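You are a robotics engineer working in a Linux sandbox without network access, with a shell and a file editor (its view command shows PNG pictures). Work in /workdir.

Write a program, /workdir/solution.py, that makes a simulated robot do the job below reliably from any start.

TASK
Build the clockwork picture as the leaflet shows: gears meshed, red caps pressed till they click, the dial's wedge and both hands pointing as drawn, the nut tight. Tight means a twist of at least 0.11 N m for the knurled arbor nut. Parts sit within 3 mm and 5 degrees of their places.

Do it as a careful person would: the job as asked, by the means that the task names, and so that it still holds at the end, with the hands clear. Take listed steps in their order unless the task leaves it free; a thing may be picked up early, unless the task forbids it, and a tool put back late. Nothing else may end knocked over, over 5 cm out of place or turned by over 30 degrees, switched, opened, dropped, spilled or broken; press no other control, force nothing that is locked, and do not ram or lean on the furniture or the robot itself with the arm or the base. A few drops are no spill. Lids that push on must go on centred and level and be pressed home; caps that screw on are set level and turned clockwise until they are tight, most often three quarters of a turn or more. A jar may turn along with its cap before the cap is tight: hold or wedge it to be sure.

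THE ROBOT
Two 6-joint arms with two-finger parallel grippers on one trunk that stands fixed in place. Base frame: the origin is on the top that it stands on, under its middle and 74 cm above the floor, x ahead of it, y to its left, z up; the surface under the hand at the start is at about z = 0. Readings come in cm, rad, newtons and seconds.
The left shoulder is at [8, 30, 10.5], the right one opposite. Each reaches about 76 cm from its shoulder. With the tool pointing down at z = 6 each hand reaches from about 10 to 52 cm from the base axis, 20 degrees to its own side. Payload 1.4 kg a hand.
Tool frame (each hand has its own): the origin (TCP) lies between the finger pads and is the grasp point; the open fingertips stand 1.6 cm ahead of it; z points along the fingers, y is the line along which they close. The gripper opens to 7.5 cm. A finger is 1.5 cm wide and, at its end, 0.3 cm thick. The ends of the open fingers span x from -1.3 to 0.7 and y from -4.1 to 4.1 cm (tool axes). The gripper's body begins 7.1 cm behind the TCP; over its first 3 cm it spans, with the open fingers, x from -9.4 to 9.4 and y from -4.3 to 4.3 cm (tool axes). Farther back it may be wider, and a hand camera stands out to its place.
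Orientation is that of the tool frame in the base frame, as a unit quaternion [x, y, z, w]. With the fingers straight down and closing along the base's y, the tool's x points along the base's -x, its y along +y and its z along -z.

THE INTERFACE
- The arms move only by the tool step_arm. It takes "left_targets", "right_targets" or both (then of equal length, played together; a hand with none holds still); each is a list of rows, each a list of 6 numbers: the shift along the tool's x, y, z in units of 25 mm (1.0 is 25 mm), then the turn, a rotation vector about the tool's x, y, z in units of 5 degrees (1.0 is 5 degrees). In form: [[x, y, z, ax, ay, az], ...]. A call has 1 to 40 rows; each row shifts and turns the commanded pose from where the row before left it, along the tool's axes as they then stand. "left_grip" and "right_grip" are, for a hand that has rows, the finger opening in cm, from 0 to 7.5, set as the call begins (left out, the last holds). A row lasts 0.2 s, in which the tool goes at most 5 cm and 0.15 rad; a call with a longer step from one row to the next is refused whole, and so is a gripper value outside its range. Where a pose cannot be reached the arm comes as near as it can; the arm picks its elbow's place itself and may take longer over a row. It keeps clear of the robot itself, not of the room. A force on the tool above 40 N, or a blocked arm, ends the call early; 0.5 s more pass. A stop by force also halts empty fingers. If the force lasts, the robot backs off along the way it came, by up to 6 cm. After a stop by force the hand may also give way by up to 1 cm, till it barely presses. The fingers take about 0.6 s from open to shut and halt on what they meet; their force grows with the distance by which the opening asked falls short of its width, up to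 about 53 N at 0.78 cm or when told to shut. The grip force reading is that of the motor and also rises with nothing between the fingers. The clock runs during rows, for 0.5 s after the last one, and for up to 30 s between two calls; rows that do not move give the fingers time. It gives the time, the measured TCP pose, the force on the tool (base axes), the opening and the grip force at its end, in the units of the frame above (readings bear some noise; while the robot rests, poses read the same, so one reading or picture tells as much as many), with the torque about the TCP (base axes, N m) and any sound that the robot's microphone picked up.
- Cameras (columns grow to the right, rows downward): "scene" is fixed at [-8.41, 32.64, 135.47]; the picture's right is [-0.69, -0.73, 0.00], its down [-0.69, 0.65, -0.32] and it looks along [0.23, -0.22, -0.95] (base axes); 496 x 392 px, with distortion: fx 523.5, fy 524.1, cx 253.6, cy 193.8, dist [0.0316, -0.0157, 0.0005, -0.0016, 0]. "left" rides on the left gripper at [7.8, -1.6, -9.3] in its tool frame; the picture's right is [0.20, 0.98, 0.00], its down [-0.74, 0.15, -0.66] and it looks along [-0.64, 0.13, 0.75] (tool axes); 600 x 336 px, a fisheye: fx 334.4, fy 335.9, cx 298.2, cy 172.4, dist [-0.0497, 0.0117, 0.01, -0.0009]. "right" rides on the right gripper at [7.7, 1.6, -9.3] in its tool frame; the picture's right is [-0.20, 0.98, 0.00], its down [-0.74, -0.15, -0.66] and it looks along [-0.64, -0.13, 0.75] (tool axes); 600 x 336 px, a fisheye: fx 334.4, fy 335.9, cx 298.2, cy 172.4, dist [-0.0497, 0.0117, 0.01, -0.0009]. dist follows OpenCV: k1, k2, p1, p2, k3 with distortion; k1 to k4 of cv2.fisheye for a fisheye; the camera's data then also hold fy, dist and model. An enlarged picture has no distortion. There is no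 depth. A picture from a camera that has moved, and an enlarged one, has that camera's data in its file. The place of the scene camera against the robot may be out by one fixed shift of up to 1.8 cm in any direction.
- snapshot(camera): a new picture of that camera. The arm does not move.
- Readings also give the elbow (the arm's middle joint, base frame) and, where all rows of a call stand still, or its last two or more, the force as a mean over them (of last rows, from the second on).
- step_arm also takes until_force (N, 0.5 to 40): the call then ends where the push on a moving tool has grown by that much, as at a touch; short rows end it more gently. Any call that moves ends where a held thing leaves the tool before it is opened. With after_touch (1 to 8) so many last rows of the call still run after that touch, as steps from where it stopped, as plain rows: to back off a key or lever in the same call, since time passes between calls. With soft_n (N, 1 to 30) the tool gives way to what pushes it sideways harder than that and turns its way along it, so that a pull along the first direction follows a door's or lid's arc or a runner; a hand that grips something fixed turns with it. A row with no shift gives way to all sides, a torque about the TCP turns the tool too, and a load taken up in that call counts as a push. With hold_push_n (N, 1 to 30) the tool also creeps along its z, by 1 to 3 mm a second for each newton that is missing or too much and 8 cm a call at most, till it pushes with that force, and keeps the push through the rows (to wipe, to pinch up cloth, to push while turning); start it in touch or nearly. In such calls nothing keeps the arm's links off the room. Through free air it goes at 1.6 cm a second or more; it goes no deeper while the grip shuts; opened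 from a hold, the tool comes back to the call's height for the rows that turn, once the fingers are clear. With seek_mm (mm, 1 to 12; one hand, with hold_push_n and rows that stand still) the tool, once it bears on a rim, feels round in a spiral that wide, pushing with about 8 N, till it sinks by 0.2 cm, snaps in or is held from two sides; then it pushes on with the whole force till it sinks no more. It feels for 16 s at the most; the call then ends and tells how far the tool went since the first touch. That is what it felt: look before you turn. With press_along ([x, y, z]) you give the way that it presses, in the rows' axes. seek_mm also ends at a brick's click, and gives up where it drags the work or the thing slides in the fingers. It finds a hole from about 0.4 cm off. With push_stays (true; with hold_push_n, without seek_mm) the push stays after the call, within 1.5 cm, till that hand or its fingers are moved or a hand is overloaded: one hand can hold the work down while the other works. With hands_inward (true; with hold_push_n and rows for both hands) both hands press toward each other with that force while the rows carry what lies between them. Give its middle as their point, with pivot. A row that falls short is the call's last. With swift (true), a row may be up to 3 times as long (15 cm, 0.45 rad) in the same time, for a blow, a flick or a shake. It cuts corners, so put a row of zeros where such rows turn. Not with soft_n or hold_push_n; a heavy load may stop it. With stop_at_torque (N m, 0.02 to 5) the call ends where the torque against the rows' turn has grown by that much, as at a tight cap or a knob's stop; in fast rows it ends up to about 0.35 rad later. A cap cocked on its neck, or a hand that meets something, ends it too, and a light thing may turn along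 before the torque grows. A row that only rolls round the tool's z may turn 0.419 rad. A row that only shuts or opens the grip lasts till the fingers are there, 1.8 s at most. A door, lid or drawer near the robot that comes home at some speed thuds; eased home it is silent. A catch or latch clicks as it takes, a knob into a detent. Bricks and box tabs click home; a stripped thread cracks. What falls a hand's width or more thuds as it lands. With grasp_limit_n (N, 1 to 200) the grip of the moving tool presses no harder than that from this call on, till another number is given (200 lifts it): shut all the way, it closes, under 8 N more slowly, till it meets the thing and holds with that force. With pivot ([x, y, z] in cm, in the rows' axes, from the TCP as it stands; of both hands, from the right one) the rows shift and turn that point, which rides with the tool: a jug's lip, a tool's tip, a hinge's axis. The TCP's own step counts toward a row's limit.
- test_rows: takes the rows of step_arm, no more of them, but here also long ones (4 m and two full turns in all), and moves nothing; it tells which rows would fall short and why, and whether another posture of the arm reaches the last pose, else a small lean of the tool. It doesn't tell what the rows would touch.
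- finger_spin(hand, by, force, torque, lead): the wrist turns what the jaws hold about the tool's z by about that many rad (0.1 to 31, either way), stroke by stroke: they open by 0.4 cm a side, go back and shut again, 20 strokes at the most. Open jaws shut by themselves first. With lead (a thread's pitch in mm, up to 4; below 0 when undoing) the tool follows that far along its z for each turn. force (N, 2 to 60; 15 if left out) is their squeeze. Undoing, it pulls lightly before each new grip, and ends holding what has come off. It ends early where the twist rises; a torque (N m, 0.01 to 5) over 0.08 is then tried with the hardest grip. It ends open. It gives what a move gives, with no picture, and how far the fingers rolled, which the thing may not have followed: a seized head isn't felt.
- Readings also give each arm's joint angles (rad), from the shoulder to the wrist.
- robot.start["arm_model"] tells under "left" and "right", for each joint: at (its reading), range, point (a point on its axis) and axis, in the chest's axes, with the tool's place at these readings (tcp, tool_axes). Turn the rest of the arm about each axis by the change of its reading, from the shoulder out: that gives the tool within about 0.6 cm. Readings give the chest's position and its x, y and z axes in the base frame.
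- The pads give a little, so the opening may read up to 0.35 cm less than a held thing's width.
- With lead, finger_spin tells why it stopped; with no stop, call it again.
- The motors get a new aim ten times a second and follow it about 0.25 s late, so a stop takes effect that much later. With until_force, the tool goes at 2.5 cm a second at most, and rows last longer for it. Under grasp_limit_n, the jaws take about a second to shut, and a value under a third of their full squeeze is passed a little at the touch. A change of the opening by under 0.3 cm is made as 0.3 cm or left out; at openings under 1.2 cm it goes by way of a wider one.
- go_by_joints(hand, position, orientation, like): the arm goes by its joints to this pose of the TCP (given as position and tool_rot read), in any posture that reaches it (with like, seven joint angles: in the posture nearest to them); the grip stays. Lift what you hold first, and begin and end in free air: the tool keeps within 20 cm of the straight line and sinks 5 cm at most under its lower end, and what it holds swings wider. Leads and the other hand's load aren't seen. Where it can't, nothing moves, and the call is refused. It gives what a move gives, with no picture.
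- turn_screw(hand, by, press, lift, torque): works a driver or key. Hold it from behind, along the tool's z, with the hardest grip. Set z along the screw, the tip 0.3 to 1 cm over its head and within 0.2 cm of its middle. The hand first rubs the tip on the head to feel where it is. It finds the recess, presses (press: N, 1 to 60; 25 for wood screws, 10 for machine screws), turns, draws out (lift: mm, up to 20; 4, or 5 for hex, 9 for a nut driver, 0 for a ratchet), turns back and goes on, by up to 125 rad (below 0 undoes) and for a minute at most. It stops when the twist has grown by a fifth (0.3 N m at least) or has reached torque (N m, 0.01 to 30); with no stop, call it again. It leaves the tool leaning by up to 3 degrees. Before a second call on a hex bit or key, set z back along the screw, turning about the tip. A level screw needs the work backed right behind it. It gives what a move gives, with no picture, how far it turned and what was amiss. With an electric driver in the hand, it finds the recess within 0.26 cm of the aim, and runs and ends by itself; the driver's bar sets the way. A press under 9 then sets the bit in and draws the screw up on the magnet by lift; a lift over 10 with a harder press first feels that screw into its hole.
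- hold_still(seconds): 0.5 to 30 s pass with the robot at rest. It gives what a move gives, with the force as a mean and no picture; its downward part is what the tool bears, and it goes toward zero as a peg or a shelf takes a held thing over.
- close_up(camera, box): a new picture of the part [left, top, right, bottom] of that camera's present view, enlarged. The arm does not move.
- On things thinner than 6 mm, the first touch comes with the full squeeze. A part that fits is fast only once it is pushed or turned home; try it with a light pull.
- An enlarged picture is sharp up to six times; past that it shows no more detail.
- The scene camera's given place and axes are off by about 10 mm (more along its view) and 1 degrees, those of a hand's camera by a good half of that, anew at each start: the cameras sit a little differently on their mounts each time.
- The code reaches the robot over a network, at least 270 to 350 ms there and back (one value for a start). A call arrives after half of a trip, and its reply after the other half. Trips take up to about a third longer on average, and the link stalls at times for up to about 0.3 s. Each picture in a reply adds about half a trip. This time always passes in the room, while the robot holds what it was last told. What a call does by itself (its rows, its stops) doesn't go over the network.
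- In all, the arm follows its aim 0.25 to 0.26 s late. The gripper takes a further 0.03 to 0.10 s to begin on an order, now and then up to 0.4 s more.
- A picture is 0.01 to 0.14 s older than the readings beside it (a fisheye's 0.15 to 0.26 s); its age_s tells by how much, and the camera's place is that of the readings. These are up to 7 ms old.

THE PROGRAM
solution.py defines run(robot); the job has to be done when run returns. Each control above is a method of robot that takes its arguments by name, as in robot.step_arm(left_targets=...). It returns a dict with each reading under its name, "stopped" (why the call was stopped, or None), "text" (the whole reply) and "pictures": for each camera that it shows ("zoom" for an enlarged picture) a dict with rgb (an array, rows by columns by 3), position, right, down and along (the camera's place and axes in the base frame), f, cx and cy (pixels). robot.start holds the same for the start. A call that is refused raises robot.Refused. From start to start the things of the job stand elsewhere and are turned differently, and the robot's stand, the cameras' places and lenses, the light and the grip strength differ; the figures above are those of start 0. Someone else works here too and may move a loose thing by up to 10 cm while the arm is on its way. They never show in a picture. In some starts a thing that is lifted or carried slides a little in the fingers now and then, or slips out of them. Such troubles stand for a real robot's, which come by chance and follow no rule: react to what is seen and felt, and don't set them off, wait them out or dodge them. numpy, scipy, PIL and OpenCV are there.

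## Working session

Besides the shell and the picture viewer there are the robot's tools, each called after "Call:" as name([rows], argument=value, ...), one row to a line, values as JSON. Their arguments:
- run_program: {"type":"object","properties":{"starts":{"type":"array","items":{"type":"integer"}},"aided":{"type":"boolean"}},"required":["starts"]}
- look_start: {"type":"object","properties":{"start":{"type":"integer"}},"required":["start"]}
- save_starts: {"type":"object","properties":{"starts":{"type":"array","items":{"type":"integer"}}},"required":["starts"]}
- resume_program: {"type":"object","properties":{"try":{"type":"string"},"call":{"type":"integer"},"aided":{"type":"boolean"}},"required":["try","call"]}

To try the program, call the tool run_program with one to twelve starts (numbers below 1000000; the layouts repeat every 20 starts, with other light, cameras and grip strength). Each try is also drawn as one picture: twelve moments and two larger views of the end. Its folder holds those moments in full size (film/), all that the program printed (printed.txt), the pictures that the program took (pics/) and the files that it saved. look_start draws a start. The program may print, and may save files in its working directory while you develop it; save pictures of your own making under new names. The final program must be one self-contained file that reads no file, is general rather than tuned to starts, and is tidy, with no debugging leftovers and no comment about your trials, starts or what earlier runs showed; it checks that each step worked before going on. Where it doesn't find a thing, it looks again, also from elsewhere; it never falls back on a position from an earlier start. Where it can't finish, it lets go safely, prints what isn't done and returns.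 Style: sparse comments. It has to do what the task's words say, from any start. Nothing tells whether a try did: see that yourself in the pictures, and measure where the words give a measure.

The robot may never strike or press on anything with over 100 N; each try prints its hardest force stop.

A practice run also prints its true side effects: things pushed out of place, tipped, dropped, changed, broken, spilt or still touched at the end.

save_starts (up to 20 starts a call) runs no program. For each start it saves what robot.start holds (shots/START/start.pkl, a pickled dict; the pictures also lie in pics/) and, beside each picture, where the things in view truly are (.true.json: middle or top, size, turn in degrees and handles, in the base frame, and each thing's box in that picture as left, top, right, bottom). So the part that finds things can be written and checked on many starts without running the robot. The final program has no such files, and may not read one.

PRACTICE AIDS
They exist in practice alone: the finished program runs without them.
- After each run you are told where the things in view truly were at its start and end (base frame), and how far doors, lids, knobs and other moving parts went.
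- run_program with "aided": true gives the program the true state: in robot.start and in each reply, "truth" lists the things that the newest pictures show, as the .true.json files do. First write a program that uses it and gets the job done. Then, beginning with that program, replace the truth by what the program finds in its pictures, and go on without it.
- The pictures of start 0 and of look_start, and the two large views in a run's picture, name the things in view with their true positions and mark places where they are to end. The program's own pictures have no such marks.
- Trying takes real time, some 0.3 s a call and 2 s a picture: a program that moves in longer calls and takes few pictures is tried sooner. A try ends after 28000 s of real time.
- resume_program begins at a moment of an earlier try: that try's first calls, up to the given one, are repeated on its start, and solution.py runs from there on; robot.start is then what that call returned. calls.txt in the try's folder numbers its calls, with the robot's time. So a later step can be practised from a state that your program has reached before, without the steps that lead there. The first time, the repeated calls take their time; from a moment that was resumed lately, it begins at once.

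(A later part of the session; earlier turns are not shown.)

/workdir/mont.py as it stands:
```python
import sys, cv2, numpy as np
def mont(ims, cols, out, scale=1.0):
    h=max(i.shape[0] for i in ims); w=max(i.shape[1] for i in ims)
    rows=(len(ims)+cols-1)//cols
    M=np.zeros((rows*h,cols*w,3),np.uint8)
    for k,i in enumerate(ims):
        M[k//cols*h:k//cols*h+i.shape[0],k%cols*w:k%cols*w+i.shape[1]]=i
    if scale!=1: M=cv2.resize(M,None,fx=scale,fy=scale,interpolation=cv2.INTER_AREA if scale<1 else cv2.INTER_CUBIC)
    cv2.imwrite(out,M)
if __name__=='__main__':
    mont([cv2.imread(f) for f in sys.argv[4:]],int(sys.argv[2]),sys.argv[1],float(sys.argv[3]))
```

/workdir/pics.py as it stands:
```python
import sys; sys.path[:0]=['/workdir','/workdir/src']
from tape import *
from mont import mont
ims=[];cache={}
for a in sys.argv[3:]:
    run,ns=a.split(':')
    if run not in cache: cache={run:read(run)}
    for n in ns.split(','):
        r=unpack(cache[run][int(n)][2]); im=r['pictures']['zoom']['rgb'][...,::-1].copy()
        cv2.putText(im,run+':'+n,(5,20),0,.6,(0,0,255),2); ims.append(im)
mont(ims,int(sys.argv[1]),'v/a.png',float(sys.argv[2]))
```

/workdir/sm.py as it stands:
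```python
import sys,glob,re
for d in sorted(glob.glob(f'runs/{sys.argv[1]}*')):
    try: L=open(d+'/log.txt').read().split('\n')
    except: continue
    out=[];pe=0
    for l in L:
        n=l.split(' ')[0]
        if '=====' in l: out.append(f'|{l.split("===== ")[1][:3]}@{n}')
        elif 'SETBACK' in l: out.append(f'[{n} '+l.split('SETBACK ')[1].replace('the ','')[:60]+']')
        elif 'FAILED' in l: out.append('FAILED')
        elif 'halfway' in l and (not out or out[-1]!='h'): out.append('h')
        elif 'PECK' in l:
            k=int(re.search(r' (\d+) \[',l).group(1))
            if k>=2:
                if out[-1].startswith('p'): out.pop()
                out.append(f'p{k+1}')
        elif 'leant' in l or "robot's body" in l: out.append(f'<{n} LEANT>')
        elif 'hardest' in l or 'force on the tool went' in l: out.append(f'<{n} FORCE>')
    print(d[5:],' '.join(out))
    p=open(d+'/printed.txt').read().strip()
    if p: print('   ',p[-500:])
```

Call:
run_program(starts=[8009,8034,8007,8014,8010,8029,8020,8021,8022,8023,8024,8026], aided=true)

```text
start 8009: the program ran to its end; ended at 1001 s after 518 calls; force stops 0; side effects: none; picture: runs/022_start8009/film.png
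truly, at the start (base frame, cm): painted slate with axles middle [31.5, 6.5, 2.6], turned -175.0 degrees; brass gear wheel middle [41.1, 41.4, 1.4], turned -123.0 degrees; silver gear wheel middle [29.3, 34.0, 1.4], turned -90.0 degrees; copper gear wheel middle [35.6, 26.1, 1.4], turned 167.0 degrees; black gear wheel middle [29.0, 46.5, 1.4], turned -47.0 degrees; blue gear wheel middle [12.6, 40.6, 0.8], turned -3.0 degrees; clock dial middle [30.3, -17.2, 1.1], turned 81.0 degrees; black hour hand middle [36.2, -27.9, 1.1], turned -35.0 degrees; blue minute hand middle [42.9, -27.0, 1.1], turned -119.0 degrees; red axle cap middle [39.1, -22.7, 1.3], turned -131.0 degrees; red axle cap middle [36.9, -10.8, 0.7], turned 175.0 degrees; red axle cap middle [35.7, -37.8, 1.3], turned 144.0 degrees; red axle cap middle [44.6, -12.8, 1.0], turned 172.0 degrees; red axle cap middle [40.8, -15.1, 1.3], turned -20.0 degrees; knurled arbor nut middle [30.9, -30.8, 1.2], turned 69.0 degrees; gear wheel board middle [34.5, 34.5, 0.3], turned -90.0 degrees
truly, at the end (base frame, cm): painted slate with axles middle [31.5, 6.5, 2.6], turned -175.0 degrees; brass gear wheel middle [40.3, 8.5, 2.5], turned 71.0 degrees; silver gear wheel middle [35.9, 11.0, 2.5], turned -139.0 degrees; copper gear wheel middle [32.7, 7.8, 2.5], turned 139.0 degrees; black gear wheel middle [28.8, 6.0, 2.5], turned -52.0 degrees; blue gear wheel middle [25.8, 8.2, 2.5], turned -159.0 degrees; clock dial middle [22.7, 1.3, 2.0], turned -175.0 degrees; black hour hand middle [22.0, 1.3, 2.9], turned 96.0 degrees; blue minute hand middle [23.6, 1.4, 3.8], turned -85.0 degrees; red axle cap middle [28.9, 6.0, 4.0], turned -132.0 degrees; red axle cap middle [40.3, 8.5, 4.0], turned 81.0 degrees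; red axle cap middle [25.8, 8.3, 4.0], turned 10.0 degrees; red axle cap middle [32.7, 7.8, 4.0], turned -123.0 degrees; red axle cap middle [35.9, 11.0, 4.0], turned 108.0 degrees; knurled arbor nut middle [22.7, 1.3, 4.9], turned 93.0 degrees; gear wheel board middle [34.5, 34.5, 0.3], turned -90.0 degrees

start 8034: the program ran to its end; ended at 1599 s after 871 calls; force stops 0; side effects: none; picture: runs/022_start8034/film.png
truly, at the start (base frame, cm): painted slate with axles middle [35.0, 16.3, 2.6], turned -92.0 degrees; brass gear wheel middle [39.1, 54.9, 1.4], turned 71.0 degrees; silver gear wheel middle [12.6, 44.3, 0.8], turned 85.0 degrees; copper gear wheel middle [39.3, 37.0, 1.4], turned -90.0 degrees; black gear wheel middle [41.8, 44.3, 1.4], turned 115.0 degrees; blue gear wheel middle [28.9, 48.1, 1.4], turned 5.0 degrees; clock dial middle [38.5, -6.5, 1.1], turned 180.0 degrees; black hour hand middle [32.8, -13.4, 1.1], turned 72.0 degrees; blue minute hand middle [40.8, -17.9, 1.1], turned -90.0 degrees; red axle cap middle [28.1, -24.1, 1.3], turned 128.0 degrees; red axle cap middle [27.0, -18.9, 1.3], turned -8.0 degrees; red axle cap middle [28.1, 0.5, 0.7], turned -94.0 degrees; red axle cap middle [45.4, -6.7, 0.7], turned 129.0 degrees; red axle cap middle [43.0, -12.6, 1.3], turned 56.0 degrees; knurled arbor nut middle [44.8, -23.6, 0.9], turned -99.0 degrees; napkin middle [30.0, -40.3, 2.0], its own corners [[29.1, -31.5, 0.1], [27.7, -38.5, 0.6], [29.0, -50.7, 0.1], [38.1, -34.4, 0.1]], 24% lying open
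truly, at the end (base frame, cm): painted slate with axles middle [37.7, 17.2, 2.6], turned -92.0 degrees; brass gear wheel middle [36.8, 26.3, 2.5], turned -59.0 degrees; silver gear wheel middle [33.7, 22.2, 2.5], turned 64.0 degrees; copper gear wheel middle [36.5, 18.5, 2.5], turned -120.0 degrees; black gear wheel middle [37.9, 14.5, 2.5], turned 68.0 degrees; blue gear wheel middle [35.3, 11.8, 2.5], turned -54.0 degrees; clock dial middle [41.8, 7.9, 2.0], turned -92.0 degrees; black hour hand middle [41.7, 7.2, 2.9], turned 178.0 degrees; blue minute hand middle [41.8, 8.8, 3.8], turned -3.0 degrees; red axle cap middle [37.9, 14.6, 4.0], turned -144.0 degrees; red axle cap middle [36.5, 18.6, 4.0], turned 93.0 degrees; red axle cap middle [35.2, 11.8, 4.0], turned -179.0 degrees; red axle cap middle [36.8, 26.3, 4.0], turned -95.0 degrees; red axle cap middle [33.7, 22.1, 4.0], turned 148.0 degrees; knurled arbor nut middle [41.7, 7.9, 4.9], turned 77.0 degrees; napkin middle [30.0, -40.3, 2.0], its own corners [[29.1, -31.5, 0.1], [27.7, -38.5, 0.6], [29.0, -50.7, 0.1], [38.1, -34.4, 0.1]], 24% lying open

start 8007: the program ran to its end; ended at 1092 s after 561 calls; force stops 0; side effects: none; picture: runs/022_start8007/film.png
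truly, at the start (base frame, cm): painted slate with axles middle [34.8, 16.2, 2.6], turned -90.0 degrees; brass gear wheel middle [41.0, 52.3, 1.4], turned -176.0 degrees; silver gear wheel middle [21.5, 46.4, 0.8], turned -86.0 degrees; copper gear wheel middle [43.7, 36.0, 1.4], turned -91.0 degrees; black gear wheel middle [28.4, 56.8, 1.4], turned -111.0 degrees; blue gear wheel middle [29.0, 47.9, 1.4], turned 39.0 degrees; clock dial middle [23.8, -25.9, 0.9], turned -106.0 degrees; black hour hand middle [24.1, -10.4, 0.8], turned 148.0 degrees; blue minute hand middle [45.9, -12.6, 0.5], turned -89.0 degrees; red axle cap middle [35.8, -27.9, 0.9], turned -110.0 degrees; red axle cap middle [40.1, -17.2, 1.3], turned -108.0 degrees; red axle cap middle [43.3, -26.7, 1.3], turned -160.0 degrees; red axle cap middle [23.9, -16.7, 0.7], turned 47.0 degrees; red axle cap middle [36.4, -19.5, 1.3], turned 117.0 degrees; knurled arbor nut middle [26.0, -5.8, 1.2], turned 76.0 degrees; napkin middle [30.0, -40.3, 2.0], its own corners [[29.1, -31.5, 0.1], [27.7, -38.5, 0.6], [29.0, -50.7, 0.1], [38.1, -34.4, 0.1]], 24% lying open
truly, at the end (base frame, cm): painted slate with axles middle [34.8, 16.2, 2.6], turned -90.0 degrees; brass gear wheel middle [33.6, 25.2, 2.5], turned 90.0 degrees; silver gear wheel middle [30.7, 20.9, 2.5], turned -144.0 degrees; copper gear wheel middle [33.6, 17.5, 2.5], turned 162.0 degrees; black gear wheel middle [35.0, 13.5, 2.5], turned 140.0 degrees; blue gear wheel middle [32.6, 10.7, 2.5], turned 0.0 degrees; clock dial middle [39.2, 7.0, 2.0], turned -90.0 degrees; black hour hand middle [39.2, 6.3, 2.9], turned -179.0 degrees; blue minute hand middle [39.2, 7.9, 3.8], turned 0.0 degrees; red axle cap middle [32.6, 10.7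, 4.0], turned 37.0 degrees; red axle cap middle [30.7, 20.9, 4.0], turned 1.0 degrees; red axle cap middle [35.1, 13.5, 4.0], turned -122.0 degrees; red axle cap middle [33.6, 25.2, 4.0], turned -132.0 degrees; red axle cap middle [33.6, 17.5, 4.0], turned -118.0 degrees; knurled arbor nut middle [39.2, 7.0, 4.9], turned 127.0 degrees; napkin middle [30.0, -40.3, 2.0], its own corners [[29.1, -31.5, 0.1], [27.7, -38.5, 0.6], [29.0, -50.7, 0.1], [38.1, -34.4, 0.1]], 24% lying open

start 8014: the program ran to its end; ended at 1253 s after 623 calls; force stops 0; side effects: none; picture: runs/022_start8014/film.png
truly, at the start (base frame, cm): painted slate with axles middle [35.0, 16.3, 2.6], turned -92.0 degrees; brass gear wheel middle [39.1, 54.9, 1.4], turned 71.0 degrees; silver gear wheel middle [12.6, 44.3, 0.8], turned 85.0 degrees; copper gear wheel middle [39.3, 37.0, 1.4], turned -90.0 degrees; black gear wheel middle [41.8, 44.3, 1.4], turned 115.0 degrees; blue gear wheel middle [28.9, 48.1, 1.4], turned 5.0 degrees; clock dial middle [38.5, -6.5, 1.1], turned 180.0 degrees; black hour hand middle [32.8, -13.4, 1.1], turned 72.0 degrees; blue minute hand middle [40.8, -17.9, 1.1], turned -90.0 degrees; red axle cap middle [28.1, -24.1, 1.3], turned 128.0 degrees; red axle cap middle [27.0, -18.9, 1.3], turned -8.0 degrees; red axle cap middle [28.1, 0.5, 0.7], turned -94.0 degrees; red axle cap middle [45.4, -6.7, 0.7], turned 129.0 degrees; red axle cap middle [43.0, -12.6, 1.3], turned 56.0 degrees; knurled arbor nut middle [44.8, -23.6, 0.9], turned -99.0 degrees; napkin middle [30.0, -40.3, 2.0], its own corners [[29.1, -31.5, 0.1], [27.7, -38.5, 0.6], [29.0, -50.7, 0.1], [38.1, -34.4, 0.1]], 24% lying open
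truly, at the end (base frame, cm): painted slate with axles middle [35.0, 16.3, 2.6], turned -92.0 degrees; brass gear wheel middle [34.0, 25.3, 2.5], turned -26.0 degrees; silver gear wheel middle [31.0, 21.2, 2.5], turned 125.0 degrees; copper gear wheel middle [33.7, 17.6, 2.5], turned -119.0 degrees; black gear wheel middle [35.1, 13.7, 2.5], turned -38.0 degrees; blue gear wheel middle [32.5, 10.8, 2.5], turned -52.0 degrees; clock dial middle [39.0, 7.0, 2.0], turned -92.0 degrees; black hour hand middle [39.0, 6.2, 2.9], turned 178.0 degrees; blue minute hand middle [39.0, 7.9, 3.8], turned -2.0 degrees; red axle cap middle [35.1, 13.6, 4.0], turned -129.0 degrees; red axle cap middle [32.5, 10.9, 4.0], turned 20.0 degrees; red axle cap middle [34.0, 25.3, 4.0], turned 175.0 degrees; red axle cap middle [30.9, 21.2, 4.0], turned 170.0 degrees; knurled arbor nut middle [39.0, 7.0, 4.9], turned -143.0 degrees; napkin middle [30.0, -40.3, 2.0], its own corners [[29.1, -31.5, 0.1], [27.7, -38.5, 0.6], [29.0, -50.7, 0.1], [38.1, -34.4, 0.1]], 24% lying open; gear wheel board middle [34.5, 44.5, 0.3], turned -90.0 degrees

start 8010: the program ran to its end; ended at 1101 s after 544 calls; force stops 0; side effects: none; picture: runs/022_start8010/film.png
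truly, at the start (base frame, cm): painted slate with axles middle [31.4, 12.8, 2.6], turned 6.0 degrees; brass gear wheel middle [39.2, 47.3, 1.4], turned -92.0 degrees; silver gear wheel middle [30.3, 39.4, 1.4], turned -48.0 degrees; copper gear wheel middle [39.2, 30.2, 1.4], turned -92.0 degrees; black gear wheel middle [41.1, 39.6, 1.4], turned -9.0 degrees; clock dial middle [36.2, -11.2, 1.1], turned 99.0 degrees; black hour hand middle [28.0, -15.7, 1.1], turned 110.0 degrees; blue minute hand middle [26.3, -6.9, 1.0], turned 178.0 degrees; red axle cap middle [29.8, -27.8, 1.3], turned -172.0 degrees; red axle cap middle [47.1, -18.7, 0.8], turned -63.0 degrees; red axle cap middle [23.7, -15.8, 0.7], turned -72.0 degrees; red axle cap middle [25.6, -12.0, 1.3], turned 154.0 degrees; red axle cap middle [25.5, -28.0, 1.3], turned 130.0 degrees; knurled arbor nut middle [32.0, -32.5, 1.0], turned 157.0 degrees; clock parts board middle [34.5, -19.5, 0.3], turned -90.0 degrees; gear wheel board middle [34.6, 40.0, 0.3], turned -92.0 degrees
truly, at the end (base frame, cm): painted slate with axles middle [31.4, 12.8, 2.6], turned 6.0 degrees; brass gear wheel middle [22.6, 10.7, 2.5], turned -157.0 degrees; silver gear wheel middle [27.1, 8.2, 2.5], turned -110.0 degrees; copper gear wheel middle [30.2, 11.4, 2.5], turned -121.0 degrees; black gear wheel middle [34.0, 13.3, 2.5], turned -17.0 degrees; blue gear wheel middle [37.1, 11.0, 2.5], turned -120.0 degrees; clock dial middle [40.1, 18.0, 2.0], turned 6.0 degrees; black hour hand middle [40.8, 18.1, 2.9], turned -84.0 degrees; blue minute hand middle [39.2, 17.9, 3.8], turned 96.0 degrees; red axle cap middle [30.2, 11.4, 4.0], turned -73.0 degrees; red axle cap middle [37.1, 11.0, 4.0], turned -96.0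 degrees; red axle cap middle [27.1, 8.2, 4.0], turned 143.0 degrees; red axle cap middle [22.6, 10.7, 4.0], turned 107.0 degrees; red axle cap middle [34.0, 13.3, 4.0], turned -68.0 degrees; knurled arbor nut middle [40.1, 18.0, 4.9], turned -20.0 degrees; napkin middle [30.0, -45.2, 1.9], its own corners [[28.8, -35.6, 0.1], [27.7, -43.5, 0.6], [29.0, -55.7, 0.1], [38.1, -39.4, 0.1]], 24% lying open

start 8029: the program ran to its end; ended at 671 s after 434 calls; force stops 0; side effects: none; picture: runs/022_start8029/film.png
truly, at the start (base frame, cm): painted slate with axles middle [31.5, 6.5, 2.6], turned -175.0 degrees; brass gear wheel middle [41.1, 41.4, 1.4], turned -123.0 degrees; silver gear wheel middle [29.3, 34.0, 1.4], turned -90.0 degrees; copper gear wheel middle [35.6, 26.1, 1.4], turned 167.0 degrees; black gear wheel middle [29.0, 46.5, 1.4], turned -47.0 degrees; blue gear wheel middle [12.6, 40.6, 0.8], turned -3.0 degrees; clock dial middle [30.3, -17.2, 1.1], turned 81.0 degrees; black hour hand middle [36.2, -27.9, 1.1], turned -35.0 degrees; blue minute hand middle [42.9, -27.0, 1.1], turned -119.0 degrees; red axle cap middle [39.1, -22.7, 1.3], turned -131.0 degrees; red axle cap middle [36.9, -10.8, 0.7], turned 175.0 degrees; red axle cap middle [35.7, -37.8, 1.3], turned 144.0 degrees; red axle cap middle [44.6, -12.8, 1.0], turned 172.0 degrees; red axle cap middle [40.8, -15.1, 1.3], turned -20.0 degrees; knurled arbor nut middle [30.9, -30.8, 1.2], turned 69.0 degrees; gear wheel board middle [34.5, 34.5, 0.3], turned -90.0 degrees
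truly, at the end (base frame, cm): painted slate with axles middle [31.5, 6.5, 2.6], turned -175.0 degrees; brass gear wheel middle [40.3, 8.5, 2.5], turned -175.0 degrees; silver gear wheel middle [35.9, 11.0, 2.5], turned -139.0 degrees; copper gear wheel middle [32.7, 7.9, 2.5], turned 137.0 degrees; black gear wheel middle [28.9, 6.0, 2.5], turned -121.0 degrees; blue gear wheel middle [25.8, 8.2, 2.5], turned -161.0 degrees; clock dial middle [30.4, -17.5, 1.1], turned 81.0 degrees; black hour hand middle [36.1, -28.3, 1.1], turned -36.0 degrees; blue minute hand middle [42.8, -27.4, 1.1], turned -119.0 degrees; red axle cap middle [14.4, 0.3, 0.7], turned -62.0 degrees; red axle cap middle [36.9, -10.8, 0.7], turned 175.0 degrees; red axle cap middle [15.7, -7.7, 0.7], turned -108.0 degrees; red axle cap middle [18.3, -12.1, 0.7], turned -114.0 degrees; red axle cap middle [14.0, -3.7, 0.7], turned 51.0 degrees; knurled arbor nut middle [30.8, -31.1, 1.2], turned 69.0 degrees; napkin middle [30.0, -50.3, 2.0], its own corners [[29.1, -41.5, 0.1], [27.7, -48.5, 0.6], [29.0, -60.7, 0.1], [38.1, -44.4, 0.1]], 24% lying open

start 8020: the program ran to its end; ended at 1096 s after 557 calls; force stops 0; side effects: none; picture: runs/022_start8020/film.png
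truly, at the start (base frame, cm): painted slate with axles middle [29.1, 0.2, 2.6], turned -87.0 degrees; brass gear wheel middle [40.3, 30.7, 1.2], turned 85.0 degrees; silver gear wheel middle [17.0, 32.1, 0.8], turned 179.0 degrees; copper gear wheel middle [40.1, 40.7, 1.2], turned -28.0 degrees; black gear wheel middle [24.3, 24.3, 1.4], turned -26.0 degrees; blue gear wheel middle [24.3, 37.0, 1.4], turned -90.0 degrees; clock dial middle [30.1, -18.4, 1.1], turned 172.0 degrees; black hour hand middle [28.3, -41.8, 1.1], turned 130.0 degrees; blue minute hand middle [38.7, -38.8, 1.4], turned 103.0 degrees; red axle cap middle [20.7, -32.8, 1.3], turned 103.0 degrees; red axle cap middle [40.2, -32.0, 0.7], turned -179.0 degrees; red axle cap middle [27.9, -29.1, 1.3], turned -169.0 degrees; red axle cap middle [36.9, -26.7, 1.3], turned 95.0 degrees; knurled arbor nut middle [39.9, -18.7, 0.7], turned -147.0 degrees; gear wheel board middle [29.5, 29.5, 0.3], turned -90.0 degrees; clock parts board middle [29.5, -29.5, 0.3], turned -90.0 degrees
truly, at the end (base frame, cm): painted slate with axles middle [29.1, 0.2, 2.6], turned -87.0 degrees; brass gear wheel middle [27.4, 9.1, 2.5], turned -5.0 degrees; silver gear wheel middle [24.8, 4.8, 2.5], turned 160.0 degrees; copper gear wheel middle [27.8, 1.5, 2.5], turned 25.0 degrees; black gear wheel middle [29.5, -2.4, 2.5], turned -34.0 degrees; blue gear wheel middle [27.1, -5.4, 2.5], turned -95.0 degrees; clock dial middle [33.9, -8.7, 2.0], turned -87.0 degrees; black hour hand middle [33.9, -9.5, 2.9], turned -177.0 degrees; blue minute hand middle [33.9, -7.8, 3.8], turned 3.0 degrees; red axle cap middle [27.8, 1.5, 4.0], turned -126.0 degrees; red axle cap middle [27.1, -5.3, 4.0], turned 162.0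 degrees; red axle cap middle [29.5, -2.4, 4.0], turned -36.0 degrees; red axle cap middle [24.7, 4.8, 4.0], turned -79.0 degrees; red axle cap middle [27.4, 9.2, 4.0], turned -74.0 degrees; knurled arbor nut middle [33.9, -8.7, 4.9], turned 147.0 degrees; clock parts board middle [29.4, -29.6, 0.3], turned -90.0 degrees

start 8021: the program ran to its end; ended at 1054 s after 541 calls; force stops 0; side effects: none; picture: runs/022_start8021/film.png
truly, at the start (base frame, cm): painted slate with axles middle [26.1, 14.4, 2.6], turned 170.0 degrees; brass gear wheel middle [38.0, 48.3, 1.4], turned -104.0 degrees; silver gear wheel middle [25.6, 41.7, 1.4], turned 5.0 degrees; copper gear wheel middle [25.1, 30.4, 1.4], turned -105.0 degrees; black gear wheel middle [39.5, 35.3, 1.3], turned -111.0 degrees; blue gear wheel middle [16.6, 48.2, 0.8], turned -116.0 degrees; clock dial middle [34.0, -6.7, 1.0], turned 98.0 degrees; black hour hand middle [33.4, -26.2, 1.1], turned -91.0 degrees; blue minute hand middle [28.0, -19.0, 1.1], turned 64.0 degrees; red axle cap middle [27.8, -8.6, 1.3], turned -136.0 degrees; red axle cap middle [18.7, -23.1, 0.7], turned 84.0 degrees; red axle cap middle [20.4, -7.3, 1.3], turned 90.0 degrees; red axle cap middle [29.0, -27.9, 1.3], turned -68.0 degrees; red axle cap middle [18.7, -30.7, 0.7], turned 150.0 degrees; knurled arbor nut middle [38.3, -22.8, 1.2], turned 88.0 degrees; gear wheel board middle [29.5, 39.5, 0.3], turned -90.0 degrees
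truly, at the end (base frame, cm): painted slate with axles middle [26.1, 14.4, 2.6], turned 170.0 degrees; brass gear wheel middle [35.2, 14.0, 2.5], turned -173.0 degrees; silver gear wheel middle [31.6, 17.7, 2.5], turned -65.0 degrees; copper gear wheel middle [27.6, 15.3, 2.5], turned 165.0 degrees; black gear wheel middle [23.5, 14.6, 2.5], turned -73.0 degrees; blue gear wheel middle [21.2, 17.6, 2.5], turned 118.0 degrees; clock dial middle [16.4, 11.7, 2.0], turned 170.0 degrees; black hour hand middle [15.7, 11.8, 2.9], turned 80.0 degrees; blue minute hand middle [17.3, 11.5, 3.8], turned -100.0 degrees; red axle cap middle [35.2, 14.0, 4.0], turned -167.0 degrees; red axle cap middle [27.6, 15.4, 4.0], turned -150.0 degrees; red axle cap middle [31.6, 17.6, 4.0], turned 101.0 degrees; red axle cap middle [23.5, 14.6, 4.0], turned 93.0 degrees; red axle cap middle [21.1, 17.6, 4.0], turned -33.0 degrees; knurled arbor nut middle [16.3, 11.7, 4.9], turned 1.0 degrees; napkin middle [25.0, -45.3, 2.0], its own corners [[24.1, -36.5, 0.1], [22.7, -43.5, 0.6], [24.0, -55.7, 0.1], [33.1, -39.4, 0.1]], 24% lying open

start 8022: the program ran to its end; ended at 1129 s after 583 calls; force stops 0; side effects: none; picture: runs/022_start8022/film.png
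truly, at the start (base frame, cm): painted slate with axles middle [31.5, -0.6, 2.6], turned 169.0 degrees; brass gear wheel middle [38.8, 32.0, 1.4], turned -90.0 degrees; silver gear wheel middle [19.3, 33.0, 0.8], turned 147.0 degrees; copper gear wheel middle [30.7, 15.3, 1.4], turned 177.0 degrees; black gear wheel middle [24.2, 15.9, 1.2], turned 93.0 degrees; blue gear wheel middle [27.4, 33.3, 1.4], turned 95.0 degrees; clock dial middle [38.4, -22.1, 1.0], turned 177.0 degrees; black hour hand middle [41.3, -35.8, 1.1], turned 179.0 degrees; blue minute hand middle [26.0, -39.6, 1.1], turned 160.0 degrees; red axle cap middle [44.4, -44.5, 0.7], turned -54.0 degrees; red axle cap middle [30.2, -40.4, 1.3], turned 31.0 degrees; red axle cap middle [32.0, -34.7, 1.3], turned 40.0 degrees; red axle cap middle [27.7, -33.8, 1.3], turned 15.0 degrees; knurled arbor nut middle [35.9, -48.3, 1.0], turned -175.0 degrees; gear wheel board middle [34.5, 24.5, 0.3], turned -90.0 degrees; clock parts board middle [33.8, -35.2, 0.3], turned -89.0 degrees
truly, at the end (base frame, cm): painted slate with axles middle [31.5, -0.6, 2.6], turned 169.0 degrees; brass gear wheel middle [40.6, -1.1, 2.5], turned -30.0 degrees; silver gear wheel middle [37.0, 2.6, 2.5], turned 119.0 degrees; copper gear wheel middle [33.1, 0.4, 2.5], turned 139.0 degrees; black gear wheel middle [28.8, -0.3, 2.5], turned 44.0 degrees; blue gear wheel middle [26.6, 2.8, 2.5], turned 37.0 degrees; clock dial middle [21.7, -3.1, 2.0], turned 169.0 degrees; black hour hand middle [20.9, -2.9, 2.9], turned 79.0 degrees; blue minute hand middle [22.5, -3.2, 3.8], turned -101.0 degrees; red axle cap middle [33.0, 0.4, 4.0], turned 67.0 degrees; red axle cap middle [28.8, -0.3, 4.0], turned 128.0 degrees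; red axle cap middle [37.0, 2.6, 4.0], turned 98.0 degrees; red axle cap middle [40.6, -1.1, 4.0], turned 91.0 degrees; red axle cap middle [26.6, 2.7, 4.0], turned -146.0 degrees; knurled arbor nut middle [21.6, -3.1, 4.9], turned 13.0 degrees; clock parts board middle [33.7, -35.1, 0.3], turned -89.0 degrees

start 8023: the program ran to its end; ended at 908 s after 449 calls; force stops 0; side effects: none; picture: runs/022_start8023/film.png
truly, at the start (base frame, cm): painted slate with axles middle [24.2, 14.4, 2.6], turned -88.0 degrees; brass gear wheel middle [31.0, 52.7, 1.4], turned -117.0 degrees; silver gear wheel middle [8.4, 49.7, 0.8], turned 21.0 degrees; copper gear wheel middle [21.8, 35.2, 1.4], turned -69.0 degrees; black gear wheel middle [29.5, 37.2, 1.4], turned -124.0 degrees; blue gear wheel middle [19.6, 49.5, 1.4], turned 88.0 degrees; clock dial middle [27.9, -8.2, 1.1], turned 165.0 degrees; black hour hand middle [22.1, -19.4, 1.1], turned 102.0 degrees; blue minute hand middle [28.8, -17.7, 1.1], turned 70.0 degrees; red axle cap middle [20.4, -14.5, 1.3], turned 9.0 degrees; red axle cap middle [15.6, -13.2, 1.3], turned 43.0 degrees; red axle cap middle [31.8, -28.2, 0.7], turned -176.0 degrees; red axle cap middle [22.5, -25.9, 1.3], turned -135.0 degrees; red axle cap middle [21.7, -10.0, 1.3], turned -111.0 degrees; knurled arbor nut middle [34.9, -11.2, 0.7], turned 63.0 degrees; clockwork leaflet middle [49.7, 16.3, 13.3], turned -87.0 degrees
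truly, at the end (base frame, cm): painted slate with axles middle [24.3, 14.4, 2.6], turned -88.0 degrees; brass gear wheel middle [22.8, 23.4, 2.5], turned -170.0 degrees; silver gear wheel middle [20.0, 19.1, 2.5], turned -51.0 degrees; copper gear wheel middle [23.0, 15.7, 2.5], turned -177.0 degrees; black gear wheel middle [24.5, 11.8, 2.5], turned -178.0 degrees; blue gear wheel middle [22.2, 8.9, 2.5], turned -50.0 degrees; clock dial middle [28.8, 5.4, 2.0], turned -88.0 degrees; black hour hand middle [28.9, 4.7, 2.9], turned -179.0 degrees; blue minute hand middle [28.8, 6.3, 3.8], turned 1.0 degrees; red axle cap middle [23.0, 15.7, 4.0], turned 162.0 degrees; red axle cap middle [20.0, 19.1, 4.0], turned 70.0 degrees; red axle cap middle [22.1, 8.9, 4.0], turned 132.0 degrees; red axle cap middle [24.6, 11.8, 4.0], turned -24.0 degrees; red axle cap middle [22.8, 23.4, 4.0], turned -98.0 degrees; knurled arbor nut middle [28.8, 5.4, 4.9], turned -43.0 degrees; napkin middle [20.0, -40.3, 2.0], its own corners [[19.1, -31.5, 0.1], [17.7, -38.5, 0.6], [19.0, -50.7, 0.1], [28.1, -34.4, 0.1]], 24% lying open

start 8024: the program ran to its end; ended at 1891 s after 952 calls; force stops 0; side effects: none; picture: runs/022_start8024/film.png
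truly, at the start (base frame, cm): painted slate with axles middle [29.6, 10.4, 2.6], turned -97.0 degrees; brass gear wheel middle [35.3, 44.9, 1.4], turned 29.0 degrees; copper gear wheel middle [29.1, 31.5, 1.4], turned -104.0 degrees; black gear wheel middle [37.8, 35.4, 1.4], turned 180.0 degrees; blue gear wheel middle [25.8, 40.6, 1.4], turned 4.0 degrees; clock dial middle [38.7, -30.9, 0.9], turned 27.0 degrees; black hour hand middle [26.7, -22.2, 1.1], turned -1.0 degrees; blue minute hand middle [19.0, -20.3, 1.1], turned 170.0 degrees; red axle cap middle [25.6, -29.6, 1.3], turned -102.0 degrees; red axle cap middle [28.0, -8.3, 1.3], turned 126.0 degrees; red axle cap middle [19.2, -33.8, 0.7], turned -21.0 degrees; red axle cap middle [16.8, -10.3, 0.7], turned -84.0 degrees; red axle cap middle [30.8, -18.0, 1.3], turned -17.0 degrees; knurled arbor nut middle [37.6, -10.3, 1.2], turned -158.0 degrees; gear wheel board middle [29.5, 39.5, 0.3], turned -90.0 degrees; clock parts board middle [28.5, -19.0, 0.3], turned -93.0 degrees
truly, at the end (base frame, cm): painted slate with axles middle [29.7, 10.4, 2.6], turned -97.0 degrees; brass gear wheel middle [29.5, 19.5, 2.5], turned -31.0 degrees; silver gear wheel middle [26.1, 15.7, 2.5], turned 1.0 degrees; copper gear wheel middle [28.6, 11.9, 2.5], turned 115.0 degrees; black gear wheel middle [29.6, 7.8, 2.5], turned 31.0 degrees; blue gear wheel middle [26.7, 5.3, 2.5], turned -58.0 degrees; clock dial middle [32.8, 0.8, 2.0], turned -97.0 degrees; black hour hand middle [32.7, 0.1, 2.9], turned 173.0 degrees; blue minute hand middle [33.0, 1.7, 3.8], turned -8.0 degrees; red axle cap middle [28.6, 11.9, 4.0], turned -1.0 degrees; red axle cap middle [29.5, 19.5, 4.0], turned -98.0 degrees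; red axle cap middle [29.6, 7.8, 4.0], turned -112.0 degrees; red axle cap middle [26.1, 15.7, 4.0], turned -87.0 degrees; red axle cap middle [26.7, 5.3, 4.0], turned 179.0 degrees; knurled arbor nut middle [32.9, 0.8, 4.9], turned 169.0 degrees; gear wheel board middle [29.4, 39.5, 0.3], turned -90.0 degrees

start 8026: the program ran to its end; ended at 989 s after 511 calls; force stops 0; side effects: none; picture: runs/022_start8026/film.png
truly, at the start (base frame, cm): painted slate with axles middle [21.5, 5.0, 2.6], turned 2.0 degrees; brass gear wheel middle [34.6, 47.0, 1.3], turned 29.0 degrees; silver gear wheel middle [20.6, 35.6, 1.4], turned -81.0 degrees; copper gear wheel middle [28.1, 34.4, 1.4], turned -105.0 degrees; black gear wheel middle [19.9, 22.8, 1.3], turned -4.0 degrees; blue gear wheel middle [21.8, 43.3, 1.4], turned 158.0 degrees; clock dial middle [28.2, -20.4, 1.1], turned 104.0 degrees; black hour hand middle [19.5, -29.2, 1.1], turned -76.0 degrees; blue minute hand middle [21.4, -12.1, 1.1], turned -75.0 degrees; red axle cap middle [20.0, -18.4, 1.3], turned 102.0 degrees; red axle cap middle [33.4, -33.8, 1.3], turned 126.0 degrees; red axle cap middle [13.1, -20.3, 0.7], turned -81.0 degrees; red axle cap middle [34.6, -23.9, 1.3], turned -170.0 degrees; red axle cap middle [25.0, -27.8, 1.3], turned 172.0 degrees; knurled arbor nut middle [17.5, -33.6, 1.2], turned 143.0 degrees; clockwork leaflet middle [48.6, -7.1, 13.3], turned -91.0 degrees
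truly, at the end (base frame, cm): painted slate with axles middle [21.5, 5.0, 2.6], turned 2.0 degrees; brass gear wheel middle [12.6, 3.4, 2.5], turned -144.0 degrees; silver gear wheel middle [16.9, 0.6, 2.5], turned -114.0 degrees; copper gear wheel middle [20.2, 3.8, 2.5], turned 179.0 degrees; black gear wheel middle [24.1, 5.3, 2.5], turned 45.0 degrees; blue gear wheel middle [27.1, 2.9, 2.5], turned 48.0 degrees; clock dial middle [30.6, 9.7, 2.0], turned 2.0 degrees; black hour hand middle [31.3, 9.7, 2.9], turned -88.0 degrees; blue minute hand middle [29.6, 9.7, 3.8], turned 92.0 degrees; red axle cap middle [12.6, 3.4, 4.0], turned 77.0 degrees; red axle cap middle [24.2, 5.3, 4.0], turned -71.0 degrees; red axle cap middle [27.1, 2.9, 4.0], turned -40.0 degrees; red axle cap middle [20.2, 3.7, 4.0], turned 164.0 degrees; red axle cap middle [16.9, 0.7, 4.0], turned -71.0 degrees; knurled arbor nut middle [30.5, 9.7, 4.9], turned 10.0 degrees; gear wheel board middle [25.7, 36.9, 0.3], turned -81.0 degrees
```

```bash
cd /workdir; python sm.py 022; awk '/===== cap/{f=1} f' runs/022_start8029/log.txt | grep "choose\|look\|load cap\|halfway\|SETB\|miss" | cut -c1-170 | head -60
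```

```text
022_start8007 |bra@53 |sil@75 |cop@99 |bla@123 [123 black gear is out of reach ] |blu@157 |cap@184 |cap@204 h |cap@244 h |cap@281 h |cap@318 |dia@339 h |hou@379 |min@403 h |nut@447
022_start8009 |bra@59 p3 |sil@87 |cop@108 |bla@129 |blu@153 h |cap@189 |cap@209 h |cap@249 h |cap@290 |cap@311 |dia@336 |hou@360 |min@381 |nut@406
022_start8010 |bra@52 |sil@74 |cop@98 |bla@119 p3 |blu@146 |cap@170 |cap@194 |cap@215 |cap@238 h [269 cap is not where it was ] |cap@289 h |dia@345 |hou@367 |min@390 |nut@413 h
022_start8014 |bra@58 |sil@80 |cop@101 |bla@125 |blu@146 |cap@167 h |cap@208 h [233 cap is not where it was ] |cap@253 h |cap@290 h |cap@327 h |dia@380 p3 |hou@407 h |min@445 h |nut@486 h
022_start8020 |bra@53 |sil@78 [84 silver gear is not where it was ] |cop@109 [118 copper gear left fingers ] |bla@141 p3 |blu@168 p4 |cap@198 |cap@222 |cap@243 |cap@263 |cap@287 h [317 cap left fingers ] h |dia@359 |hou@383 |min@407 h |nut@443
022_start8021 |bra@56 |sil@78 |cop@99 |bla@126 |blu@147 |cap@174 |cap@194 |cap@217 h |cap@262 h |cap@299 h |dia@337 |hou@358 |min@386 |nut@417
022_start8022 |bra@50 p4 |sil@81 p8 |cop@126 [135 copper gear left fingers ] |bla@165 |blu@189 p6 |cap@225 [244 cap left fingers ] |cap@270 |cap@290 |cap@311 h |cap@361 |dia@392 |hou@413 |min@440 |nut@461
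022_start8023 |bra@58 |sil@80 |cop@104 |bla@125 |blu@146 |cap@167 |cap@187 |cap@207 |cap@228 |cap@249 |dia@270 |hou@292 |min@317 |nut@338
022_start8024 |bra@61 p3 |sil@89 |cop@113 [203 copper gear left fingers ] |bla@313 |blu@337 |cap@361 |cap@381 h [391 cap left fingers ] h [449 cap left fingers ] h |cap@504 p4 [534 cap does not go on ] h [554 cap left fingers ] h |cap@613 h |cap@648 |dia@760 [770 dial left fingers ] |hou@793 |min@817 |nut@838
022_start8026 |bra@55 p4 |sil@89 |cop@113 p4 |bla@143 |blu@164 |cap@188 |cap@209 |cap@229 |cap@249 |cap@278 h |dia@329 |hou@351 |min@372 |nut@394
022_start8029 |bra@55 p3 |sil@86 |cop@110 |bla@131 |blu@155 h |cap@191 [199 fingers do not get round cap ] [206 cap is not where it was ] h [246 cap is not where it was ] [249 cap is not where it was ] h [269 cap is not where it was ] h [298 cap is not where it was ] [314 cap is not where it was ] [317 cap is not where it was ] [337 cap is not where it was ] [353 cap is not where it was ] [356 cap is not where it was ] [375 cap is not where it was ] [391 cap is not where it was ] [394 cap is not where it was ] [414 cap is not where it was ] [433 cap is not where it was ] FAILED
022_start8034 |bra@60 |sil@85 p3 |cop@112 p3 |bla@139 p4 |blu@169 |cap@190 h |cap@230 h |cap@267 h |cap@304 h |cap@341 h [366 cap left fingers ] h [383 cap left fingers ] h |dia@452 |hou@474 h |min@512 h |nut@556 h
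191 choose cap [(67, 'l', False), (8, 'l', True), (61, 'r', False), (1115, 'r', True)]
193 look cap 0.69 78.43 [37.97 -10.43 2.45] [0.76 -1.04 2.13] 0.00
193 choose cap [(80, 'l', False), (24, 'l', True), (69, 'r', False), (1122, 'r', True)]
195 look cap 0.65 82.57 [37.25 -9.56 1.07] [-0.73 0.87 -1.38] 0.00
195 choose cap [(71, 'l', False), (12, 'l', True), (93, 'r', False), (1146, 'r', True)]
197 look cap 0.75 76.25 [37.19 -9.30 0.83] [-0.05 0.26 -0.24] 0.00
199 grasp miss [-0.39 1.29 -1.61] 2.82
199 SETBACK the fingers do not get round the cap 
199 choose cap [(76, 'l', False), (17, 'l', True), (62, 'r', False), (1115, 'r', True)]
201 look cap 0.07 9.06 [36.05 -9.36 -0.73] [-1.14 -0.06 -1.56] 92.90
206 SETBACK the cap is not where it was 
206 choose cap [(100, 'l', False), (62, 'r', False), (1116, 'r', True)]
209 look cap 0.77 98.88 [41.34 -13.22 1.05] [-0.16 0.27 0.28] 0.00
209 choose cap [(99, 'l', False), (62, 'r', False), (1115, 'r', True)]
211 look cap 0.73 95.12 [41.38 -13.00 1.03] [0.03 0.22 -0.02] 0.00
212 grasp miss [-0.03 0.06 -0.16] 0.50
215 load cap 0.78 48.14 [0.04 0.00 1.87] d [-0.01 0.00 -0.14] [0.00 0.00 -0.00] axis [-0.48 0.00]
215 halfway 0.48 1882 10.91 [27.81 1.04 1.88 0.00 0.00 -0.01]
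218 load cap 0.69 42.65 [0.05 0.00 1.86] d [0.01 0.00 -0.02] [-0.00 -0.00 0.00] axis [-0.48 0.00]
218 halfway 0.48 1864 0.98 [28.19 1.28 1.86 0.00 0.00 -0.01]
221 load cap 0.73 45.44 [0.05 0.00 1.86] d [0.00 0.00 -0.00] [0.00 0.00 -0.00] axis [-0.48 0.00]
221 halfway 0.48 1971 0.85 [28.19 1.28 1.86 0.00 0.00 -0.01]
225 choose cap [(144, 'l', False), (124, 'r', False)]
228 look cap 0.70 90.54 [45.05 -10.61 0.75] [-0.08 0.31 0.58] 32.85
228 choose cap [(152, 'l', False), (123, 'r', False)]
230 look cap 0.70 90.73 [45.03 -10.44 0.75] [-0.02 0.17 -0.00] 34.15
231 grasp miss [-0.01 -0.04 -0.13] 0.26
234 load cap 0.73 51.84 [0.20 -0.08 1.41] d [-0.20 -0.08 -0.17] [-0.00 -0.00 0.00] axis [-36.92 -0.00]
234 halfway 40.12 1948 4.91 [22.56 0.96 1.46 0.71 0.34 -0.40]
237 load cap 0.74 57.97 [0.43 0.00 1.05] d [0.23 0.08 -0.36] [-0.00 -0.00 0.00] axis [-36.92 -0.00]
237 halfway 40.12 1978 4.02 [22.91 0.97 1.27 0.70 0.34 -0.40]
241 choose cap [(91, 'l', False), (8, 'l', True), (84, 'r', False), (1114, 'r', True)]
244 look cap 0.00 0 [14.11 -2.71 1.00] [0.19 0.21 0.09] 0.00
246 SETBACK the cap is not where it was 
246 choose cap [(87, 'l', False), (4, 'l', True), (84, 'r', False), (1114, 'r', True)]
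248 look cap 0.00 0 [19.04 -10.62 1.44] [0.15 0.24 0.10] 0.00
249 SETBACK the cap is not where it was 
249 choose cap [(85, 'r', False), (1114, 'r', True)]
252 look cap 0.75 97.97 [39.97 -21.18 1.02] [0.08 -0.17 0.13] 0.00
252 choose cap [(84, 'r', False), (1114, 'r', True)]
254 look cap 0.74 96.56 [40.08 -21.28 0.97] [0.10 -0.11 -0.05] 0.00
255 grasp miss [-0.05 -0.03 0.02] 0.48
258 load cap 0.79 51.45 [0.03 0.00 1.75] d [-0.04 0.00 -0.08] [0.00 -0.00 -0.00] axis [-0.48 0.00]
258 halfway 0.48 2307 2.39 [31.06 1.31 1.75 0.00 0.00 -0.01]
261 load cap 0.73 47.68 [0.03 0.00 1.74] d [0.00 0.00 -0.01] [0.00 -0.00 -0.00] axis [-0.48 0.00]
261 halfway 0.48 2336 2.96 [32.03 1.32 1.74 0.00 0.00 -0.01]
265 choose cap [(96, 'l', False), (1, 'l', True), (98, 'r', False), (1116, 'r', True)]
268 look cap 0.00 0 [14.23 1.36 1.10] [0.20 0.20 0.11] 0.00
269 SETBACK the cap is not where it was 
269 choose cap [(97, 'r', False), (1114, 'r', True)]
272 look cap 0.75 97.16 [37.26 -36.54 1.01] [0.09 -0.03 0.19] 0.00
272 choose cap [(97, 'r', False), (1114, 'r', True)]
274 look cap 0.75 97.79 [37.34 -36.51 1.00] [0.08 0.04 -0.01] 0.00
275 grasp miss [-0.12 0.06 -0.00] 0.28
278 load cap 0.78 51.62 [0.09 0.00 1.77] d [-0.03 0.00 -0.08] [0.00 0.00 -0.00] axis [-0.08 0.00]
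278 halfway 0.08 2371 4.79 [32.10 1.32 1.77 -0.17 -0.00 -0.00]
281 load cap 0.74 49.63 [0.11 0.01 1.74] d [0.02 0.01 -0.03] [-0.00 0.00 0.00] axis [-0.08 0.00]
281 halfway 0.08 2377 6.99 [34.06 1.33 1.74 0.00 0.00 -0.00]
284 load cap 0.70 45.75 [0.11 0.01 1.74] d [-0.00 -0.00 0.00] [0.00 -0.00 -0.00] axis [-0.08 0.00]
284 halfway 0.08 2371 9.48 [27.40 1.07 1.74 0.00 0.00 -0.00]
```

```bash
cd /workdir && awk '($1>=183 && $1<=208) || ($1>=241 && $1<=249)' runs/022_start8029/log.txt | grep -v surprise | cut -c1-230; python pics.py 4 0.5 022_start8029:193,195,197,201,244,245,248,268
```

```text
183 sight 0.79 434.96 0.12
184 load blue gear 0.78 202.00 [0.05 -0.01 2.35] d [0.00 0.00 -0.00] [-0.04 0.00 0.05] axis [0.03 0.07]
184 off [-0.07 -0.11 2.66] [-0.02 0.28 -0.17]
185    step left 13 [24.94 9.21 4.01] F [0.50 -0.50 5.00] 1.62   t=312
186 sight 0.78 372.90 0.10
187 load blue gear 0.77 188.97 [0.05 -0.01 2.35] d [-0.00 0.00 0.00] [-0.02 -0.05 0.12] axis [0.07 0.06]
187 off [0.03 0.02 0.00] [-0.24 0.11 -0.37]
187 PECK blue gear 0 [0.03 0.02 0.00] 
188    step left 4 [25.03 9.34 3.95] F [1.58 -0.90 4.77] 2.83   t=315
189    step left 5 [25.04 9.27 6.20] F [0.20 1.00 -1.00] 2.83   t=317
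190 sight 0.68 445.96 0.11
191 on slate blue gear 0.81 271.51 [5.48 -2.29 0.06] [0.03 0.01 -0.01] [-0.11 -0.02 -0.65]
191 ===== cap
191 choose cap [(67, 'l', False), (8, 'l', True), (61, 'r', False), (1115, 'r', True)]
192    step left 28 [38.93 -11.13 5.74] F [-3.00 2.10 -2.30] 2.83   t=325
193 look cap 0.69 78.43 [37.97 -10.43 2.45] [0.76 -1.04 2.13] 0.00
193 choose cap [(80, 'l', False), (24, 'l', True), (69, 'r', False), (1122, 'r', True)]
194    step left 6 [38.40 -9.24 7.41] F [2.70 -2.70 -0.70] 2.83   t=328
195 look cap 0.65 82.57 [37.25 -9.56 1.07] [-0.73 0.87 -1.38] 0.00
195 choose cap [(71, 'l', False), (12, 'l', True), (93, 'r', False), (1146, 'r', True)]
196    step left 4 [36.43 -9.25 4.00] F [-0.30 0.20 -0.90] 2.83   t=331
197 look cap 0.75 76.25 [37.19 -9.30 0.83] [-0.05 0.26 -0.24] 0.00
198    step left 7 [36.28 -8.26 3.31] F [0.30 1.70 0.60] 2.83 stopped in row 6 (left hand): touch  t=334
199    step left 2 [36.33 -8.26 3.58] F [-2.20 2.00 -0.50] 2.83   t=335
199 grasp miss [-0.39 1.29 -1.61] 2.82
199 SETBACK the fingers do not get round the cap 
199 choose cap [(76, 'l', False), (17, 'l', True), (62, 'r', False), (1115, 'r', True)]
200    step left 32 [37.73 -10.26 6.07] F [-2.50 2.40 -0.50] 2.83   t=342
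201 look cap 0.07 9.06 [36.05 -9.36 -0.73] [-1.14 -0.06 -1.56] 92.90
203 scan cap [40.80 -12.37 1.20] 0.36 42.80 [40.75 -12.83 1.01] 1.15
204 scan cap [49.05 -19.50 1.20] 0.34 40.25 [47.03 -16.86 1.86] 77.99
205 scan cap [50.55 0.88 1.20] 0.18 22.98 [51.00 1.74 -0.43] 35.96
206 scan cap [32.30 -27.62 1.20] 0.26 30.33 [33.51 -27.68 2.19] 150.43
206 SETBACK the cap is not where it was 
206 choose cap [(100, 'l', False), (62, 'r', False), (1116, 'r', True)]
207    step left 26 [55.95 36.78 5.48] F [2.46 0.74 1.88] 2.83 stopped in row 26 (left hand): the arm was blocked  t=355
208    step right 15 [41.66 -13.48 6.07] F [-1.50 -0.10 -0.40] 2.80   t=359
241    step right 5 [19.00 -11.12 4.12] F [-0.20 -0.20 -1.20] 2.65   t=416
241 choose cap [(91, 'l', False), (8, 'l', True), (84, 'r', False), (1114, 'r', True)]
242    step right 28 [26.14 -36.10 12.98] F [-0.24 0.20 -0.53] 2.65   t=423
243    step left 29 [56.08 36.87 8.51] F [-2.00 -1.10 -1.50] 2.83  left hand out of reach, approached as far as the arm can: row 2 (row 2: joint 3, 4 at its end (1 is at the shoulder); short by 1.7 cm and 0.035 rad) t=424
244 look cap 0.00 0 [14.11 -2.71 1.00] [0.19 0.21 0.09] 0.00
246 scan cap [58.48 35.31 1.20] 0.10 9.54 [59.35 35.07 1.53] 42.08
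246 SETBACK the cap is not where it was 
246 choose cap [(87, 'l', False), (4, 'l', True), (84, 'r', False), (1114, 'r', True)]
247    step left 29 [56.46 36.93 11.09] F [3.40 -0.60 2.10] 2.83  left hand out of reach, approached as far as the arm can: row 2 (row 2: joint 3, 4 at its end (1 is at the shoulder); short by 2.9 cm and 0.0 rad) t=427
248 look cap 0.00 0 [19.04 -10.62 1.44] [0.15 0.24 0.10] 0.00
249 SETBACK the cap is not where it was 
249 choose cap [(85, 'r', False), (1114, 'r', True)]
```

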